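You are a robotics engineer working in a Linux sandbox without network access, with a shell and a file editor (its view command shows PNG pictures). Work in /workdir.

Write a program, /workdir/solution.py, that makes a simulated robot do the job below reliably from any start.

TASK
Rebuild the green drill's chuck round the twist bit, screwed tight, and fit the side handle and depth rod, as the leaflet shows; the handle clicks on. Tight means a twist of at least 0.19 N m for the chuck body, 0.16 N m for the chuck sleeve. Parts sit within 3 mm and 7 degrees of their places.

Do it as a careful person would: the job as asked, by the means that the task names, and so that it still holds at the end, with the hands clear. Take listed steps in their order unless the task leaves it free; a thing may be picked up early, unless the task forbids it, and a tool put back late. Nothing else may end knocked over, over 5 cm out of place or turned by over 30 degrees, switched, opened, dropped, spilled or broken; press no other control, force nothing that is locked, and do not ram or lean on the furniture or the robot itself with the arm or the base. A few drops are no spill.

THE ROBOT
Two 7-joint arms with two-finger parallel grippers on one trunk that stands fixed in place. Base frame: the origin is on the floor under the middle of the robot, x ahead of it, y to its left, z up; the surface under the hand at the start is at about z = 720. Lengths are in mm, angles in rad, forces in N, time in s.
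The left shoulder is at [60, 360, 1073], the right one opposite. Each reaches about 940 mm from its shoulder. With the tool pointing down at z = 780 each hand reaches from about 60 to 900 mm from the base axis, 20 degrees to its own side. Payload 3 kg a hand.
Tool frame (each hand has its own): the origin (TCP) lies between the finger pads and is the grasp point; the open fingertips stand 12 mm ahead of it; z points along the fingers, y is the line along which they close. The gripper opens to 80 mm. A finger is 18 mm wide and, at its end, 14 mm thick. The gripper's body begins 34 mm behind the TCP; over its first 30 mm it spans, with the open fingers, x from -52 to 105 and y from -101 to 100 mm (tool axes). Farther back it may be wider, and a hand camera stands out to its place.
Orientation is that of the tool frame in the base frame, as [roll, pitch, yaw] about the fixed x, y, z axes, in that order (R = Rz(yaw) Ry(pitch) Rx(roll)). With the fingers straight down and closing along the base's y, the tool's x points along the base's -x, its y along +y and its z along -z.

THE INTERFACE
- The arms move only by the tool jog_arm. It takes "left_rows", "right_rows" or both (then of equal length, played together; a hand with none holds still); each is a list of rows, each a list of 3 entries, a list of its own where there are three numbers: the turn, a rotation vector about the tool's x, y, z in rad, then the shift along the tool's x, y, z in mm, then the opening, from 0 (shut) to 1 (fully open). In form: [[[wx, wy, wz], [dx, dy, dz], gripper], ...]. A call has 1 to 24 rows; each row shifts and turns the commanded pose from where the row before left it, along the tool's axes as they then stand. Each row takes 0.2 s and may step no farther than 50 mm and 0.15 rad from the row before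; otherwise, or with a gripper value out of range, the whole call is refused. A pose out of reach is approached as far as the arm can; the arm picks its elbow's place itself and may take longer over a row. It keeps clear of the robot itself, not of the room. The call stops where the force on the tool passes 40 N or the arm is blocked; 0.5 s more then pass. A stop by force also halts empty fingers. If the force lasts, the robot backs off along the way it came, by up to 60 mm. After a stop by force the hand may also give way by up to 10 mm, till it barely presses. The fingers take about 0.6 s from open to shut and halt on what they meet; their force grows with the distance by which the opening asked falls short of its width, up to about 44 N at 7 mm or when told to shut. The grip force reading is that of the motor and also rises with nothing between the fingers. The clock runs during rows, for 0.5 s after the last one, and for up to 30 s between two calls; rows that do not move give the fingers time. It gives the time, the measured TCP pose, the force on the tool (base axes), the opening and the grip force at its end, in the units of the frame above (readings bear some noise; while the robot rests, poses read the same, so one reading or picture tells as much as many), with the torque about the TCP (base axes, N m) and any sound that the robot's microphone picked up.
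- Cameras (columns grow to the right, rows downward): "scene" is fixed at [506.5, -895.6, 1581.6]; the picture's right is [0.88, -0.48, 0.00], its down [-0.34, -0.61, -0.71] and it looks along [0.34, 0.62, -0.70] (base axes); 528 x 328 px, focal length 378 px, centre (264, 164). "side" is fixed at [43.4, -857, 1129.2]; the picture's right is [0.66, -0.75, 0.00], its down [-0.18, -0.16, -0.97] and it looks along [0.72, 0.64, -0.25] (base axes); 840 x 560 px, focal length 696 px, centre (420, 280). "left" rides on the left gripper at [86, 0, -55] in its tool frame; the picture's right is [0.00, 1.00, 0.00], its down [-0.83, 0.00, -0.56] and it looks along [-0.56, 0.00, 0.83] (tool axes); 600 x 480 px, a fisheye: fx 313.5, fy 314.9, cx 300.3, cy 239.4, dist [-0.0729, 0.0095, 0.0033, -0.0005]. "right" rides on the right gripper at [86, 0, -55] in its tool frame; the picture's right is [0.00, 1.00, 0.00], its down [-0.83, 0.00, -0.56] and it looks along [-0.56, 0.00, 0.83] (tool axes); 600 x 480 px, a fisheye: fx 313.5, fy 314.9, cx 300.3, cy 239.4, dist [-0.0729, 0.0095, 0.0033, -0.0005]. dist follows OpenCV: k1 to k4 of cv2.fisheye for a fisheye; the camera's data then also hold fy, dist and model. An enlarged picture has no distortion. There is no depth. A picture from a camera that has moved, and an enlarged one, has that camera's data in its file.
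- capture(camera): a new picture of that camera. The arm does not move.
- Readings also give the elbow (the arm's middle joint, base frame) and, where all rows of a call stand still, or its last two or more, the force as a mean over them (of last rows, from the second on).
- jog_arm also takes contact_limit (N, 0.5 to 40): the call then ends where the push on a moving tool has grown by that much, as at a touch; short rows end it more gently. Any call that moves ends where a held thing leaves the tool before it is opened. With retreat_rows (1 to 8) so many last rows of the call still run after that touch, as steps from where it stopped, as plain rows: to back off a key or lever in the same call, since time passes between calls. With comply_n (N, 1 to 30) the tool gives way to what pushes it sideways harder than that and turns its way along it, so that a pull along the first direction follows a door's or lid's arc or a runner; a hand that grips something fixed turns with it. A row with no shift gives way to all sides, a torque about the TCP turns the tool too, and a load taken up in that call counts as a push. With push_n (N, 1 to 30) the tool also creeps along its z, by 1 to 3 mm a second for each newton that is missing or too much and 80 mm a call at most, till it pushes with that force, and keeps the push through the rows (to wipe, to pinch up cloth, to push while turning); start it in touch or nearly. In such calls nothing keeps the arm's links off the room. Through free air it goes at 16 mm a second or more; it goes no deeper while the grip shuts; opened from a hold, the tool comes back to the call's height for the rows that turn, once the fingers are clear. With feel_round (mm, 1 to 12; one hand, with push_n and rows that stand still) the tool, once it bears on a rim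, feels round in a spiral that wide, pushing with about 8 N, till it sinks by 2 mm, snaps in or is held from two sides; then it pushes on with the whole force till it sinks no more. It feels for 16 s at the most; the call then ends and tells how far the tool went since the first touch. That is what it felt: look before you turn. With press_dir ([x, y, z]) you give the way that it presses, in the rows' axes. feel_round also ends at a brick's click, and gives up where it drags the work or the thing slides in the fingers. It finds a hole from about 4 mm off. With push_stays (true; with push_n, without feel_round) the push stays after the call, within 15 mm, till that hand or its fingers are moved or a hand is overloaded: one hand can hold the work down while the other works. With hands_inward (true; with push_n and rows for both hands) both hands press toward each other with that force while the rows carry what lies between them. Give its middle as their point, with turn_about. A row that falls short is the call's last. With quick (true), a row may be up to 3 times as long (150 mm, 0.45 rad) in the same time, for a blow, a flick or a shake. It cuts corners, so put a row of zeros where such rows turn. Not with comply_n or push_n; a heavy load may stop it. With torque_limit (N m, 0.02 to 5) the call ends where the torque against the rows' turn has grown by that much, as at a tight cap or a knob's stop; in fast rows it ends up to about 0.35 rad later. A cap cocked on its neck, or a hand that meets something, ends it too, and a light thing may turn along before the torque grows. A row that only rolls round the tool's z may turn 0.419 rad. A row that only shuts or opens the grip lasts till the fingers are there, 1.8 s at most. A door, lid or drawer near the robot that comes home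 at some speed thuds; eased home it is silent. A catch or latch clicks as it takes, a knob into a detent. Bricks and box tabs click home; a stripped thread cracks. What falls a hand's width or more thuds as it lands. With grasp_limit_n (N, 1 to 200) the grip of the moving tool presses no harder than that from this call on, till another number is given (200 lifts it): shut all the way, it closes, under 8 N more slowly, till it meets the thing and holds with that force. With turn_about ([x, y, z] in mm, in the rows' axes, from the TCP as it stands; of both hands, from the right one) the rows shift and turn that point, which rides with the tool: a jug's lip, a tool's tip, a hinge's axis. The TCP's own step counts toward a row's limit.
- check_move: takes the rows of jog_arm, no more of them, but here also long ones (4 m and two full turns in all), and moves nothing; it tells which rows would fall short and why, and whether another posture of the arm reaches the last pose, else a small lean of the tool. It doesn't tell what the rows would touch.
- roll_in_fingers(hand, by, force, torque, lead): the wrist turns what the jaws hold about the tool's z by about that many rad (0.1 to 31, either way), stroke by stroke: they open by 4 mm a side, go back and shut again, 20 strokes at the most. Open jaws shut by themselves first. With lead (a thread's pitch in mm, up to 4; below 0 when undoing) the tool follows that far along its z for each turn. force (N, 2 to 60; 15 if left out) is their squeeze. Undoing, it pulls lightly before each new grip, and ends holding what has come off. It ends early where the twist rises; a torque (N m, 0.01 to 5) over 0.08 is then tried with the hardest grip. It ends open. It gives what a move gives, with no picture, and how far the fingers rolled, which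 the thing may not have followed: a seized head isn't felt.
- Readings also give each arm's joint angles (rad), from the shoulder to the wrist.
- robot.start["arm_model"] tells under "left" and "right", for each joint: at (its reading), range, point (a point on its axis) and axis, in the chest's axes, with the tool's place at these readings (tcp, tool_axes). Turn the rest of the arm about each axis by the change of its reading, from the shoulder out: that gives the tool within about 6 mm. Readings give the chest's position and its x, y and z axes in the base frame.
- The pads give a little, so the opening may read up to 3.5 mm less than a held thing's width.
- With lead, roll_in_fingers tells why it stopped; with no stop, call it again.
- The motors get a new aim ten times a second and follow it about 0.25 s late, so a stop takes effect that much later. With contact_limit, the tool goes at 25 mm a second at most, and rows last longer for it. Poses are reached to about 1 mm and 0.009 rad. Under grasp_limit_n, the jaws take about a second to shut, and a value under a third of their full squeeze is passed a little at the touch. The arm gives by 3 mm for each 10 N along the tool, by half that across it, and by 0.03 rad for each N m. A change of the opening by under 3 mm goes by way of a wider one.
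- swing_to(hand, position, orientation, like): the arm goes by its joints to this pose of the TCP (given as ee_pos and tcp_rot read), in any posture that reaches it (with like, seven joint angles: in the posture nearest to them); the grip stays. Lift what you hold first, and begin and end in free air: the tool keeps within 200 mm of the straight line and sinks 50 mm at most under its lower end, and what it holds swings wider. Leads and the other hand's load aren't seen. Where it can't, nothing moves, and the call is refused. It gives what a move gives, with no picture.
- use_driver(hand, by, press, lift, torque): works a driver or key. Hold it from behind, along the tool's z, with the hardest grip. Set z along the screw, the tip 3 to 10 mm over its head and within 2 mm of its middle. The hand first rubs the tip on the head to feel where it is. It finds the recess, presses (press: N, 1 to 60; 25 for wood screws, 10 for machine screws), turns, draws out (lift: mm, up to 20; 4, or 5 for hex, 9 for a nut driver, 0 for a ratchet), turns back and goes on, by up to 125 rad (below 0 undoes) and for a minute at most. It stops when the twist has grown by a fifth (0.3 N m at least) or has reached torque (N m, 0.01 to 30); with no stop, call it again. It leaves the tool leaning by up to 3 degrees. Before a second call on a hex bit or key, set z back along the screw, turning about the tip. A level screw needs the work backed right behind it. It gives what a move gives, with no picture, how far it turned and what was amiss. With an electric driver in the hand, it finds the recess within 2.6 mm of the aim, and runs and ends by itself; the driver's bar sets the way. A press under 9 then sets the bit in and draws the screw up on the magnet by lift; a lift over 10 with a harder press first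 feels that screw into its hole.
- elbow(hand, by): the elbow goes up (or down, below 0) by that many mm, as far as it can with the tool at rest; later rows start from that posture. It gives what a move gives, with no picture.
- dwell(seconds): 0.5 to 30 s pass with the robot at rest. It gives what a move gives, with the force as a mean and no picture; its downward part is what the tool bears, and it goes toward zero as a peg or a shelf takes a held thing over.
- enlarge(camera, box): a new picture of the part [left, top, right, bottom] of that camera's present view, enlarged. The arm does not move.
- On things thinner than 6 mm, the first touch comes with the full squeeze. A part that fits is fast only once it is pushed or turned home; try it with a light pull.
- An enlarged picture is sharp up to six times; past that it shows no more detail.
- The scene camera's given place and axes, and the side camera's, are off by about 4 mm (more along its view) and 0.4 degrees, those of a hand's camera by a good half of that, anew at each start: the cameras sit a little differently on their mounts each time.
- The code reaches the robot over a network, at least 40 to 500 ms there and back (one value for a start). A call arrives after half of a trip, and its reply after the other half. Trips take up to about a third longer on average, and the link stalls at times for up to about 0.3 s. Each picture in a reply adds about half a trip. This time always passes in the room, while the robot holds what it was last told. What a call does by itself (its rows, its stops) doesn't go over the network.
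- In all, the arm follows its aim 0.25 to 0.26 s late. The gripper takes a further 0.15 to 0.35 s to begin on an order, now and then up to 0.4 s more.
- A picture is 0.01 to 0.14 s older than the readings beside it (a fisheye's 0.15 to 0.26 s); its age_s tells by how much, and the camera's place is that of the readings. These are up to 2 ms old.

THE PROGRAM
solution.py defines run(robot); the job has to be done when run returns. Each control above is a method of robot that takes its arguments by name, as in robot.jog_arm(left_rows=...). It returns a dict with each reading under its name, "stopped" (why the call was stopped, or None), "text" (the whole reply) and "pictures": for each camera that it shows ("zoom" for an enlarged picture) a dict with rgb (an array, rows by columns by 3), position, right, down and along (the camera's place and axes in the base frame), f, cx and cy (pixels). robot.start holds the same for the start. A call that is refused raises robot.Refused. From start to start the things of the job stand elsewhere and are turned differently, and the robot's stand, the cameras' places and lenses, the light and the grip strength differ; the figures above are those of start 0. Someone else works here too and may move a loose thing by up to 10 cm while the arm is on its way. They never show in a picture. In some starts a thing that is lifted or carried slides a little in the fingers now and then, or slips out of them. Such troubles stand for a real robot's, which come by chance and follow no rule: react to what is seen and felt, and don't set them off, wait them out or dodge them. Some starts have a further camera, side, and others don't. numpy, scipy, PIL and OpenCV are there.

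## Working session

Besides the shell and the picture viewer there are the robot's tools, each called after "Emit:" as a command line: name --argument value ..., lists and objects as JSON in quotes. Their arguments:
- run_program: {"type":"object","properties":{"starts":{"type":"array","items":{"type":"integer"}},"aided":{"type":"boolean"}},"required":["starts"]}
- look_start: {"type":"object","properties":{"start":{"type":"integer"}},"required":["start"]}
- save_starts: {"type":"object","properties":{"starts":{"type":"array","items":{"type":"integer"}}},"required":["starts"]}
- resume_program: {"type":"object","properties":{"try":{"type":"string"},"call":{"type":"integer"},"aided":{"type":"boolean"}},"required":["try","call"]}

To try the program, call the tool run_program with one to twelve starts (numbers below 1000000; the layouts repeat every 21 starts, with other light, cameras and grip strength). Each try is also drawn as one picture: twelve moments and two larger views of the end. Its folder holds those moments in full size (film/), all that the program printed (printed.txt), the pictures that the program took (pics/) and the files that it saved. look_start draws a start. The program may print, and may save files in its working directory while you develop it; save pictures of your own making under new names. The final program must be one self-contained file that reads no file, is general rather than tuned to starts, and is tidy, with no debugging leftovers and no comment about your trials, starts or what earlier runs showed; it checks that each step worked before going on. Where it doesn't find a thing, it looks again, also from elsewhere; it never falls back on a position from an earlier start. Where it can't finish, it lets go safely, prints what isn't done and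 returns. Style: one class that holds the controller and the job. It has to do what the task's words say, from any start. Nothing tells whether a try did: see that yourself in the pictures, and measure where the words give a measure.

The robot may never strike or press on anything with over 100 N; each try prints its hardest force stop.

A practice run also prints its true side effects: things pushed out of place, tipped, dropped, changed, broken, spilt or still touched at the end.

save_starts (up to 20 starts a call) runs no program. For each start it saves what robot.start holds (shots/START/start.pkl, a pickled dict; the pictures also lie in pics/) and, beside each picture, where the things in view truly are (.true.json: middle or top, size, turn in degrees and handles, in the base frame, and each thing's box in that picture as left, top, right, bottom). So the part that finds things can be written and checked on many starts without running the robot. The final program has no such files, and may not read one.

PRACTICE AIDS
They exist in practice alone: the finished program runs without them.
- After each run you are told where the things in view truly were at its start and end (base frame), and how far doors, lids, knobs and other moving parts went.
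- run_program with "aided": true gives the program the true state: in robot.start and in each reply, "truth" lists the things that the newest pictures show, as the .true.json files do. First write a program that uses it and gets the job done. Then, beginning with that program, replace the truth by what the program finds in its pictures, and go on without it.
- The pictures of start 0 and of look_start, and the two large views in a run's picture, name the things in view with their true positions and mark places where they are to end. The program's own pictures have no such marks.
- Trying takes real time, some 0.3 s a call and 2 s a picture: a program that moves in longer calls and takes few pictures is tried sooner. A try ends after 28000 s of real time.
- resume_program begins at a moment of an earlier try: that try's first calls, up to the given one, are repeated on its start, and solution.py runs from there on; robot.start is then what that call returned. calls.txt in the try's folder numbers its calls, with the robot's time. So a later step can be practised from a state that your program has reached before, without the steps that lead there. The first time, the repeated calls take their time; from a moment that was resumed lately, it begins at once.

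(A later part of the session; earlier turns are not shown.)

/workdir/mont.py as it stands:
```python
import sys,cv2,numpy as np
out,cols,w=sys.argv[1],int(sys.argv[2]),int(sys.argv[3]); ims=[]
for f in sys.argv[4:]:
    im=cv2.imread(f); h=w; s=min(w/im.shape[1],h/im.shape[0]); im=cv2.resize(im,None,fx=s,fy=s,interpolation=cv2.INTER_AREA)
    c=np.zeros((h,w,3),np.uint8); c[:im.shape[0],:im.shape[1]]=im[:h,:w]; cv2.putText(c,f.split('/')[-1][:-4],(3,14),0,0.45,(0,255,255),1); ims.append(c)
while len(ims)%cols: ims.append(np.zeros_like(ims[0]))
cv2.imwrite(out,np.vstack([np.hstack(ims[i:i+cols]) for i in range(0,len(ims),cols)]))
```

```bash
cd /workdir; grep -h "fit .* confirm" runs/015_*/log.txt | cut -c1-200; echo; awk '/plan twist/{f=1} f' runs/015_start2/log.txt | cut -c1-250 | grep -v "settle<screw\|grip<screw"; python mont.py tmp/m.png 5 320 runs/015_start*/ov/*confirm_{JAW,BIT,ROD,SLEEVE}*.jpg
```

```text
  fit 49 confirm HANDLE [ 780.35 -129.05  917.19] yaw-89.9 tilt0.6 share=0.75 err[ 0.4  1.2 -0.7] true yaw-90.0 tilt0 z[918.0, 948.0]
  fit 145 confirm JAW [ 787.13 -121.09  960.19] yaw50.4 tilt0.2 share=0.95 err[ 1.5  1.1 -1.8] true yaw49.0 tilt0 z[962.0, 994.0]
  fit 186 confirm JAW [ 771.16 -128.15  961.22] yaw170.4 tilt0.3 share=0.92 err[ 0.1 -0.2 -0.8] true yaw171.0 tilt0 z[962.0, 994.0]
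  fit 227 confirm JAW [ 782.98 -138.07  961.5 ] yaw-69.6 tilt0.4 share=0.94 err[-0.3 -0.1 -0.5] true yaw-70.0 tilt0 z[962.0, 994.0]
  fit 248 confirm BIT [ 784.84 -131.37  962.18] yaw-19.0 tilt0.4 share=0.68 err[ 4.5 -1.3 -0.3] true yaw-61.0 tilt0 z[962.0, 1055.0]
  fit 117 confirm HANDLE [780.1  -30.12 917.3 ] yaw-89.7 tilt0.3 share=0.69 err[-0.1  0.  -0.5] true yaw-90.0 tilt0 z[918.0, 948.0]
  fit 204 confirm JAW [780.98 -24.25 964.45] yaw81.5 tilt0.2 share=0.75 err[-0.1 -3.3  2.4] true yaw82.0 tilt0 z[962.0, 994.0]
  fit 50 confirm HANDLE [779.71 -79.63 917.35] yaw-89.5 tilt0.4 share=0.70 err[-0.7  0.6 -0.7] true yaw-90.0 tilt0 z[918.0, 948.0]
  fit 152 confirm JAW [779.72 -70.6  958.48] yaw93.1 tilt0.1 share=0.80 err[-0.2  0.4 -3.5] true yaw93.0 tilt0 z[962.0, 994.0]
  fit 78 confirm HANDLE [ 779.99 -129.55  917.47] yaw-90.0 tilt0.7 share=0.75 err[ 0.1  0.7 -0.5] true yaw-90.0 tilt0 z[918.0, 948.0]
  fit 177 confirm JAW [ 782.25 -120.17  960.66] yaw75.3 tilt0.1 share=0.91 err[ 0.   0.8 -1.3] true yaw75.0 tilt0 z[962.0, 994.0]
  fit 216 confirm JAW [ 771.31 -131.89  961.13] yaw-164.7 tilt0.1 share=0.90 err[ 0.3  0.4 -0.9] true yaw-165.0 tilt0 z[962.0, 994.0]
  fit 255 confirm JAW [ 787.53 -136.84  960.79] yaw-44.7 tilt0.3 share=0.98 err[ 0.8 -0.2 -1.2] true yaw-45.0 tilt0 z[962.0, 994.0]
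  fit 279 confirm BIT [ 785.2 -130.8  962.1] yaw-14.4 tilt0.9 share=0.70 err[ 4.5 -0.7 -0.4] true yaw-55.0 tilt0 z[962.0, 1055.0]
  fit 306 confirm BIT [ 785.31 -129.47  961.88] yaw-4.9 tilt0.5 share=0.69 err[ 5.  -0.6 -0.6] true yaw-50.0 tilt0 z[962.0, 1055.0]
  fit 410 confirm SLEEVE [ 780.18 -129.79  955.49] yaw75.3 tilt0.2 share=0.88 err[0.2 0.3 0.5] true yaw178.0 tilt0 z[955.0, 991.0]
  fit 449 confirm ROD [ 779.69 -169.63  905.91] yaw0.0 tilt1.3 share=0.94 err[ 1.1  0.5 -0.6] true yaw-24.0 tilt0 z[906.0, 1031.0]
  fit 50 confirm HANDLE [ 780.12 -129.14  917.18] yaw-90.5 tilt0.2 share=0.75 err[-0.5  1.1 -0.8] true yaw-91.0 tilt0 z[918.0, 948.0]
  fit 174 confirm JAW [ 791.16 -126.58  960.37] yaw13.5 tilt0.2 share=0.93 err[ 2.2  0.1 -1.6] true yaw14.0 tilt0 z[962.0, 994.0]
  fit 65 confirm HANDLE [779.79 -29.76 917.49] yaw-89.5 tilt0.6 share=0.76 err[-0.4  0.5 -0.6] true yaw-90.0 tilt0 z[918.0, 948.0]
  fit 148 confirm JAW [790.91 -25.79 960.25] yaw20.9 tilt0.1 share=0.94 err[ 2.   0.9 -1.7] true yaw21.0 tilt0 z[962.0, 994.0]

  plan twist bit left grip 0 at [824. 132. 801. -27. -22.   0. -50.] to [ 778. -129. 1032.   -9.  -34.    0.  -15.] True 0.41 0.40 cpu1.6
#256 t=507.7 travel<park  right=17 p=[480.2 -379.4 1034.8] F=[0.0 -0.4 0.1] Mz=-0.04 w=15.3 cpu2.2 
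#257 t=513.6 travel<pick  left=20 p=[824.6 130.4 814.4] F=[-0.3 0.6 -0.2] Mz=0.02 w=27.5  
  fit 259 pick BIT [827.5  127.17 725.88] yaw-50.2 tilt0.0 share=0.75 err[ 2.5 -2.8  0.4] true yaw-90.0 tilt0 z[726.0, 819.0]
#260 t=516.4 settle<pick  left=1 p=[825.5 130.1 815.7] F=[-0.2 0.9 -0.1] Mz=0.01 w=27.5  
#261 t=517.3 settle<pick  left=1 p=[825.0 129.2 814.3] F=[-0.9 -0.2 0.2] Mz=0.03 w=27.5  
#262 t=518.2 settle<pick  left=1 p=[826.1 129.3 814.3] F=[0.4 0.5 -0.1] Mz=0.03 w=27.5  
#263 t=519.5 pick<fetch  left=3 cl=5 p=[826.1 129.5 802.4] F=[0.2 0.5 0.3] Mz=0.03 w=27.5  
#264 t=520.8 grip<pick  left=1 grasp_limit_n=200 p=[826.1 129.3 801.5] F=[0.3 0.2 0.2] Mz=0.0 w=5.3  
#265 t=523.7 pick<fetch  left=11 p=[824.9 129.8 844.5] F=[-1.1 0.1 -0.1] Mz=0.01 w=5.3  
#266 t=530.2 travel<hover  left=21 p=[777.3 -130.8 1084.2] F=[-0.1 -0.1 -0.2] Mz=-0.02 w=5.3 cpu1.5 
  fit 269 check_hold BIT [ 777.79 -130.59 1008.71] yaw-14.9 tilt1.7 share=0.83 err[ 3.1 -1.1  0.2] true yaw-55.0 tilt0 z[1008.0, 1101.0]
#270 t=533.4 settle<insert  left=2 p=[776.8 -129.7 1073.4] F=[-0.1 -0.7 0.2] Mz=0.03 w=5.3  
#271 t=534.2 settle<insert  left=1 p=[777.4 -128.8 1072.6] F=[-0.1 -0.3 -0.6] Mz=-0.02 w=5.3  
#272 t=535.1 settle<insert  left=1 p=[778.8 -128.8 1072.6] F=[0.9 -0.2 -0.3] Mz=-0.01 w=5.3  
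#273 t=536.1 settle<insert  left=1 p=[777.2 -128.8 1073.7] F=[0.8 -0.9 -1.5] Mz=-0.02 w=5.3  
#274 t=540.6 insert<fit_bit  left=23 cl=3 p=[778.6 -129.5 1040.0] F=[1.4 -0.5 -0.8] Mz=0.0 w=5.3  stopped in row 19: CONTACT
#275 t=542.0 press<fit_bit  left=4 push_n=10 p=[778.2 -129.5 1037.5] F=[0.1 1.9 9.8] Mz=-0.02 w=5.3  
#276 t=543.7 grip<let_go  left=1 grasp_limit_n=200 p=[778.1 -129.5 1037.5] F=[0.0 0.0 0.0] Mz=-0.01 w=22.1  
#277 t=545.0 lift<let_go  left=3 p=[778.1 -129.8 1050.2] F=[-0.1 0.4 -0.3] Mz=0.01 w=22.1  
  fit 279 confirm BIT [ 785.2 -130.8  962.1] yaw-14.4 tilt0.9 share=0.70 err[ 4.5 -0.7 -0.4] true yaw-55.0 tilt0 z[962.0, 1055.0]
>>> 279 Trouble: the twist bit does not sit in its place.
#280 t=548.1 grip<back_off  left=1 grasp_limit_n=200 p=[778.0 -129.8 1050.1] F=[0.7 -0.2 0.6] Mz=0.0 w=32.2  
#281 t=550.0 back_off  left=6 cl=15 p=[778.2 -129.2 1080.3] F=[-0.5 -0.4 0.2] Mz=0.02 w=32.2  
  plan twist bit right grip 0 at [ 779. -130. 1037.   -3.  -36.    0.   -4.] to [ 778. -130. 1032.   -3.  -35.    0.   -5.] True 0.37 0.36 cpu1.9
#282 t=557.8 travel<park  left=23 p=[481.3 381.4 1033.1] F=[0.5 0.3 -1.0] Mz=-0.01 w=32.2 cpu2.6 
#283 t=559.8 park<travel swing_to hand=left p=[479.8 380.2 1034.1] F=[-0.5 -0.3 -0.4] Mz=0.02 w=32.2  
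#284 t=564.2 travel<pick  right=16 p=[778.6 -130.1 1069.5] F=[0.0 0.9 0.5] Mz=0.01 w=28.2  
  fit 286 pick BIT [ 784.3 -130.5  962. ] yaw-4.4 tilt0.9 share=0.62 err[ 3.7 -0.2 -0.5] true yaw-55.0 tilt0 z[962.0, 1055.0]
#287 t=566.9 settle<pick  right=1 p=[781.2 -128.7 1068.5] F=[0.1 0.4 0.0] Mz=0.02 w=28.2  
#288 t=567.9 settle<pick  right=1 p=[781.0 -129.6 1069.0] F=[0.3 -0.6 -0.5] Mz=-0.03 w=28.2  
#289 t=569.9 pick<fetch  right=7 cl=5 p=[781.4 -130.0 1036.9] F=[-0.2 -0.1 0.3] Mz=0.0 w=28.2  
#290 t=571.2 grip<pick  right=1 grasp_limit_n=200 p=[781.4 -129.9 1037.0] F=[0.0 0.8 0.1] Mz=0.0 w=5.1  
#291 t=572.9 pick<fetch  right=5 p=[780.4 -130.1 1082.1] F=[-0.5 -0.1 -0.2] Mz=0.02 w=5.1  
#292 t=574.3 travel<hover  right=2 p=[779.6 -129.7 1084.3] F=[-0.2 0.4 0.1] Mz=0.02 w=5.1  
  fit 295 check_hold BIT [ 778.59 -130.06 1009.61] yaw-4.7 tilt2.4 share=0.85 err[2.5 0.1 0.1] true yaw-55.0 tilt1 z[1009.0, 1103.0]
#296 t=577.6 settle<insert  right=2 p=[777.2 -130.1 1071.3] F=[-0.5 0.3 1.1] Mz=0.03 w=5.1  
#297 t=578.4 settle<insert  right=1 p=[778.0 -129.0 1072.9] F=[0.6 0.2 -0.6] Mz=-0.01 w=5.1  
#298 t=579.4 settle<insert  right=1 p=[777.8 -130.0 1071.5] F=[0.3 0.1 1.3] Mz=-0.02 w=5.1  
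#299 t=580.2 settle<insert  right=1 p=[778.7 -129.5 1072.4] F=[0.7 0.4 -0.6] Mz=0.01 w=5.1  
#300 t=583.6 insert<fit_bit  right=23 cl=3 p=[778.6 -128.9 1050.8] F=[1.4 -0.4 0.6] Mz=-0.03 w=5.1  stopped in row 14: CONTACT
#301 t=602.5 press<insert  right=4 push_n=8 feel_round=3 p=[782.0 -129.6 1036.3] F=[1.2 -1.2 8.0] Mz=-0.01 w=5.5  the right tool went since the first touch: [3.2 -0.9 -0.5]
#302 t=604.0 press<fit_bit  right=4 push_n=10 p=[781.3 -130.1 1036.5] F=[2.2 -1.3 9.7] Mz=-0.01 w=5.5  
#303 t=605.7 grip<let_go  right=1 grasp_limit_n=200 p=[781.2 -130.1 1036.4] F=[0.2 0.3 -0.4] Mz=0.01 w=22.0  
#304 t=607.0 lift<let_go  right=3 p=[781.7 -129.1 1050.4] F=[-0.7 -0.5 -0.6] Mz=0.01 w=22.0  
  fit 306 confirm BIT [ 785.31 -129.47  961.88] yaw-4.9 tilt0.5 share=0.69 err[ 5.  -0.6 -0.6] true yaw-50.0 tilt0 z[962.0, 1055.0]
  plan chuck sleeve right grip 0 at [ 787. -380.  739.   51.   -9.    0. -100.] to [ 777. -126.  978.  -37.  -37.    0.  135.] True 1.16 0.82 cpu2.1
#307 t=617.3 travel<pick  right=24 p=[761.8 -296.1 887.1] F=[-0.9 0.6 -0.3] Mz=-0.01 w=64.4 cpu3.2 
#308 t=620.4 travel<pick  right=12 p=[787.8 -379.6 770.5] F=[-0.5 -0.5 -0.8] Mz=0.0 w=64.4  
  fit 310 pick SLEEVE [ 787.34 -376.05  720.03] yaw-100.0 tilt0.0 share=0.89 err[0.3 1.  0. ] true yaw-50.0 tilt0 z[720.0, 756.0]
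#311 t=623.0 settle<pick  right=1 p=[786.2 -380.3 770.6] F=[0.2 -0.3 0.0] Mz=-0.01 w=64.4  
#312 t=625.1 pick<fetch  right=7 cl=5 p=[786.7 -381.2 738.5] F=[0.6 -0.1 -0.2] Mz=-0.02 w=64.4  
#313 t=626.9 grip<pick  right=1 grasp_limit_n=200 p=[786.7 -381.2 738.5] F=[0.1 -0.4 0.6] Mz=-0.04 w=41.7  
#314 t=628.6 pick<fetch  right=5 p=[786.8 -380.1 783.2] F=[-0.9 -0.6 -1.9] Mz=-0.02 w=41.7  
#315 t=636.3 travel<hover  right=24 p=[760.3 -298.4 903.9] F=[0.4 -0.6 -2.3] Mz=0.0 w=41.7 cpu2.2 
#316 t=641.8 travel<hover  right=24 p=[718.8 -162.8 1099.8] F=[1.2 -0.5 -1.5] Mz=-0.02 w=41.7  
#317 t=646.5 travel<hover  right=20 p=[777.2 -126.6 1081.3] F=[0.1 -0.3 -1.0] Mz=0.02 w=41.7  
  fit 319 check_hold SLEEVE [ 780.62 -130.29 1062.71] yaw135.4 tilt0.5 share=0.92 err[ 0.6 -0.1 -0.3] true yaw-174.0 tilt0 z[1063.0, 1099.0]
#320 t=649.2 settle<fit_sleeve  right=1 p=[776.6 -126.2 1078.7] F=[-0.3 0.2 -1.1] Mz=0.06 w=41.7  
#321 t=652.5 fit_sleeve  right=13 cl=5 p=[776.9 -125.6 1019.2] F=[0.9 0.5 -2.5] Mz=0.02 w=41.7  
#322 t=653.4 settle<insert  right=1 p=[776.6 -126.8 1016.7] F=[0.2 0.3 -1.3] Mz=0.05 w=41.7  
#323 t=654.3 settle<insert  right=1 p=[776.8 -126.8 1016.4] F=[0.0 0.0 -2.0] Mz=-0.01 w=41.7  
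#324 t=655.2 settle<insert  right=1 p=[776.7 -125.5 1015.3] F=[0.5 -0.2 -1.8] Mz=0.01 w=41.7  
#325 t=656.1 settle<insert  right=1 p=[777.2 -126.9 1016.4] F=[0.7 0.0 -1.3] Mz=0.02 w=41.7  
#326 t=660.9 insert<fit_sleeve  right=21 cl=3 p=[777.0 -126.5 978.5] F=[-1.5 -1.3 -0.1] Mz=-0.02 w=41.7  stopped in row 21: CONTACT
#328 t=666.2 screw<fit_sleeve  right=10 p=[775.6 -130.5 978.4] F=[0.5 0.5 0.7] Mz=-0.01 w=54.8  
#331 t=672.2 screw<fit_sleeve  right=10 torque_limit=0.13 p=[776.8 -126.3 978.9] F=[-0.1 1.9 1.8] Mz=-0.03 w=42.3  
#333 t=676.6 screw<fit_sleeve  right=10 p=[775.1 -132.3 978.0] F=[-0.2 -0.7 0.3] Mz=0.02 w=53.9  
#336 t=681.9 screw<fit_sleeve  right=10 torque_limit=0.13 p=[777.1 -126.7 978.5] F=[0.5 -0.5 3.6] Mz=-0.02 w=42.0  
#338 t=686.3 screw<fit_sleeve  right=10 p=[776.1 -132.3 977.3] F=[-0.6 0.1 -0.4] Mz=-0.01 w=54.2  
#340 t=690.8 screw<fit_sleeve  right=10 torque_limit=0.13 p=[776.9 -126.5 977.2] F=[-2.2 -2.5 3.7] Mz=0.01 w=42.2  
#342 t=696.4 screw<fit_sleeve  right=10 p=[776.7 -131.9 977.0] F=[-0.8 0.2 0.4] Mz=-0.06 w=54.5  
#344 t=700.8 screw<fit_sleeve  right=10 torque_limit=0.13 p=[777.1 -126.8 976.6] F=[-1.0 -1.0 0.2] Mz=-0.05 w=42.1  
#346 t=705.2 screw<fit_sleeve  right=10 p=[776.3 -132.4 975.7] F=[0.0 -0.7 -0.1] Mz=0.03 w=54.2  
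#348 t=709.5 screw<fit_sleeve  right=10 torque_limit=0.13 p=[777.0 -126.4 975.6] F=[-1.8 -0.1 0.4] Mz=-0.06 w=42.1  
#350 t=713.4 screw<fit_sleeve  right=10 p=[776.1 -133.8 975.0] F=[-0.1 -0.6 0.0] Mz=0.09 w=53.9  
#356 t=722.9 screw<fit_sleeve  right=10 torque_limit=0.13 p=[776.3 -125.7 976.9] F=[-2.0 3.9 -0.7] Mz=0.03 w=42.0  
#358 t=727.9 screw<fit_sleeve  right=10 p=[776.4 -133.2 976.2] F=[0.4 -0.4 0.7] Mz=0.0 w=54.1  
#361 t=733.5 screw<fit_sleeve  right=10 torque_limit=0.13 p=[776.8 -126.4 976.1] F=[-3.1 1.9 -0.1] Mz=0.03 w=42.1  
#363 t=737.7 screw<fit_sleeve  right=10 p=[775.4 -132.0 975.5] F=[-0.1 0.2 0.8] Mz=-0.02 w=54.2  
#365 t=741.9 screw<fit_sleeve  right=10 torque_limit=0.13 p=[776.4 -126.1 975.1] F=[-1.2 0.4 0.8] Mz=-0.01 w=42.3  
#367 t=746.3 screw<fit_sleeve  right=10 p=[775.5 -132.3 974.9] F=[0.2 0.2 1.1] Mz=-0.01 w=54.1  
#369 t=750.5 screw<fit_sleeve  right=10 torque_limit=0.13 p=[776.6 -126.1 974.7] F=[-5.2 -0.3 0.8] Mz=0.0 w=42.0  
#371 t=754.5 screw<fit_sleeve  right=10 p=[776.0 -131.8 974.3] F=[-0.6 0.6 0.7] Mz=0.04 w=54.3  
#373 t=758.7 screw<fit_sleeve  right=10 torque_limit=0.13 p=[777.1 -126.5 974.1] F=[0.3 0.1 0.3] Mz=0.0 w=42.1  
#375 t=763.4 screw<fit_sleeve  right=10 p=[775.6 -130.8 974.7] F=[-0.4 -0.6 -0.2] Mz=-0.05 w=54.0  
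#381 t=771.9 screw<fit_sleeve  right=10 torque_limit=0.13 p=[776.5 -126.2 975.1] F=[-3.9 1.3 1.8] Mz=0.0 w=42.2  
#383 t=776.3 screw<fit_sleeve  right=10 p=[775.7 -131.0 975.0] F=[-0.6 0.9 0.4] Mz=-0.11 w=54.0  
#387 t=782.3 screw<fit_sleeve  right=10 torque_limit=0.13 p=[776.9 -126.7 974.7] F=[1.7 2.0 2.4] Mz=-0.05 w=42.0  
#389 t=786.8 screw<fit_sleeve  right=10 p=[776.6 -133.1 974.1] F=[1.2 0.3 0.2] Mz=-0.01 w=54.3  
#392 t=792.0 screw<fit_sleeve  right=10 torque_limit=0.13 p=[776.9 -126.4 974.4] F=[1.6 1.1 3.7] Mz=-0.02 w=42.2  
#394 t=796.1 screw<fit_sleeve  right=10 p=[775.4 -131.2 973.7] F=[-1.2 -0.7 0.6] Mz=-0.05 w=54.2  
#397 t=801.5 screw<fit_sleeve  right=10 torque_limit=0.13 p=[777.6 -126.6 973.8] F=[-0.1 -0.4 -0.2] Mz=0.01 w=42.0  
#399 t=806.2 screw<fit_sleeve  right=10 p=[776.1 -132.7 972.5] F=[-0.7 0.0 -0.7] Mz=0.03 w=54.1  
#401 t=809.6 screw<fit_sleeve  right=10 torque_limit=0.13 p=[775.8 -129.4 972.8] F=[0.0 3.2 -0.7] Mz=-0.19 w=42.0  stopped in row 6: the torque grew by the amount asked; the commanded pose is now the measured one
#402 t=811.0 grip<tighten  right=1 grasp_limit_n=200 p=[775.8 -129.4 972.8] F=[-1.0 2.7 0.3] Mz=-0.23 w=42.1  
#403 t=812.3 tighten<screw  right=3 p=[775.9 -129.2 972.8] F=[-1.1 0.6 -0.5] Mz=0.3 w=42.1  
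#404 t=813.6 tighten<screw  right=3 p=[775.9 -129.1 972.8] F=[-0.7 0.2 -0.1] Mz=0.25 w=42.1  
#405 t=814.9 tighten<screw  right=3 p=[775.9 -129.1 972.7] F=[2.5 -0.8 0.6] Mz=0.33 w=42.1  
#406 t=816.1 tighten<screw  right=3 p=[775.9 -129.0 972.7] F=[2.0 -0.1 -0.3] Mz=0.32 w=42.1  
#408 t=819.2 lift<screw  right=5 p=[775.4 -128.5 1007.1] F=[1.2 0.1 -0.4] Mz=0.02 w=60.2  
  fit 410 confirm SLEEVE [ 780.18 -129.79  955.49] yaw75.3 tilt0.2 share=0.88 err[0.2 0.3 0.5] true yaw178.0 tilt0 z[955.0, 991.0]
  plan depth rod left grip 2 at [823.  73. 841. -45. -26.   0. -60.] to [ 778. -169. 1022.    0.  -51.    0.    0.] True 0.62 0.91 cpu2.8
#411 t=830.5 travel<park  right=24 p=[601.7 -251.0 1020.9] F=[-0.5 -0.3 0.6] Mz=-0.01 w=60.2 cpu4.1 
#412 t=835.6 travel<park  right=22 p=[479.8 -381.3 1034.8] F=[-0.3 -0.4 -0.1] Mz=-0.02 w=60.2  
#413 t=837.0 park<travel swing_to hand=right p=[479.9 -379.4 1033.8] F=[-0.3 0.5 -0.2] Mz=-0.02 w=60.2  
#414 t=843.4 travel<pick  left=24 p=[823.3 73.3 866.1] F=[0.5 -0.5 -0.4] Mz=-0.04 w=28.2  
#415 t=844.3 travel<pick  left=1 p=[823.2 73.1 855.1] F=[-0.6 -0.4 0.9] Mz=0.01 w=28.2  
  fit 418 pick ROD [825.97  68.9  724.81] yaw-60.2 tilt0.1 share=0.98 err[ 1.  -1.3  0.3] true yaw-90.0 tilt0 z[725.0, 850.0]
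#419 t=847.6 settle<pick  left=1 p=[824.1 71.1 854.8] F=[0.3 0.5 -0.4] Mz=0.01 w=28.2  
#420 t=848.9 pick<fetch  left=3 cl=5 p=[823.8 71.3 841.0] F=[0.0 -0.2 0.2] Mz=0.02 w=28.2  
#421 t=850.2 grip<pick  left=1 grasp_limit_n=200 p=[823.9 71.4 841.1] F=[0.1 -0.3 -0.3] Mz=-0.01 w=5.2  
#422 t=853.1 pick<fetch  left=11 p=[824.5 71.8 884.2] F=[-0.6 0.0 0.2] Mz=0.01 w=5.2  
#423 t=861.6 travel<hover  left=24 p=[718.4 -157.7 1061.5] F=[-0.4 -0.1 -0.4] Mz=0.05 w=5.2 cpu3.1 
#424 t=863.5 travel<hover  left=6 p=[777.1 -170.2 1067.5] F=[-0.8 -0.1 0.5] Mz=0.03 w=5.2  
  fit 427 check_hold ROD [ 781.22 -169.39  950.27] yaw-0.2 tilt0.3 share=0.91 err[ 2.   0.4 -1.2] true yaw-30.0 tilt1 z[951.0, 1076.0]
#428 t=866.8 settle<insert  left=2 p=[776.6 -170.6 1057.6] F=[0.4 0.1 -0.3] Mz=0.0 w=5.2  
#429 t=867.7 settle<insert  left=1 p=[776.9 -169.8 1057.9] F=[-0.2 -0.5 0.0] Mz=0.0 w=5.2  
#430 t=868.6 settle<insert  left=1 p=[778.0 -170.0 1056.5] F=[0.5 -0.5 0.4] Mz=0.01 w=5.2  
#431 t=870.1 insert<fit_rod  left=19 cl=3 p=[777.1 -169.9 1052.7] F=[-0.3 -1.4 0.1] Mz=-0.02 w=5.2  stopped in row 4: CONTACT
#432 t=887.4 press<insert  left=4 push_n=8 feel_round=3 p=[777.1 -172.7 1052.1] F=[1.2 1.4 6.8] Mz=-0.03 w=5.2  the left tool went since the first touch: [0.6 -2.6 -0.5]
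>>> 432 Trouble: the depth rod does not go in.
#433 t=889.3 back_off  left=6 cl=15 p=[775.5 -174.1 1076.5] F=[0.6 -0.5 -0.1] Mz=-0.01 w=5.2  
#434 t=890.8 travel<hover  left=2 p=[777.5 -169.9 1068.0] F=[0.3 0.8 -1.2] Mz=0.0 w=5.2  
  fit 437 check_hold ROD [ 779.17 -169.65  951.02] yaw-0.3 tilt1.0 share=0.92 err[ 2.3  0.2 -1.5] true yaw-24.0 tilt1 z[952.0, 1077.0]
#438 t=894.1 settle<insert  left=2 p=[777.8 -168.9 1056.5] F=[0.4 0.5 -1.1] Mz=0.01 w=5.2  
#439 t=895.0 settle<insert  left=1 p=[778.0 -168.6 1056.6] F=[-0.3 0.8 -0.3] Mz=0.02 w=5.2  
#440 t=896.0 settle<insert  left=1 p=[778.0 -169.0 1056.6] F=[1.0 0.7 0.0] Mz=0.0 w=5.2  
#441 t=896.9 settle<insert  left=1 p=[777.3 -170.2 1056.4] F=[0.5 0.0 -0.8] Mz=-0.03 w=5.2  
#442 t=898.6 insert<fit_rod  left=19 cl=3 p=[777.0 -170.4 1052.1] F=[-0.1 0.1 0.9] Mz=-0.03 w=5.2  stopped in row 5: CONTACT
#443 t=905.9 press<insert  left=4 push_n=8 feel_round=3 p=[778.2 -170.0 1021.9] F=[-0.4 0.2 0.4] Mz=0.01 w=5.2  the left tool went since the first touch: [1.2 0.4 -30.0] | stopped in row 4: it sank and bears again or is held from two sides; the comma
#444 t=907.4 press<fit_rod  left=4 push_n=12 p=[777.8 -169.8 1021.8] F=[-0.9 0.7 12.9] Mz=0.01 w=5.2  
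#445 t=908.9 grip<let_go  left=1 grasp_limit_n=200 p=[777.8 -169.6 1021.8] F=[-0.5 -0.3 -0.1] Mz=0.01 w=22.0  
#446 t=910.2 lift<let_go  left=3 p=[778.3 -169.0 1034.7] F=[-0.9 0.4 0.4] Mz=-0.01 w=22.0  
  fit 449 confirm ROD [ 779.69 -169.63  905.91] yaw0.0 tilt1.3 share=0.94 err[ 1.1  0.5 -0.6] true yaw-24.0 tilt0 z[906.0, 1031.0]
#450 t=918.8 travel<park  left=24 p=[479.6 378.4 1032.6] F=[0.1 -0.2 -1.1] Mz=0.03 w=22.0  
#451 t=923.9 park<finish swing_to hand=left p=[479.7 380.4 1034.0] F=[-0.3 0.7 -0.1] Mz=0.02 w=22.0  
>>> 451 The chuck is rebuilt and tight; the side handle and the depth rod are on.
END t 923.9 cpu 103.636720475
```

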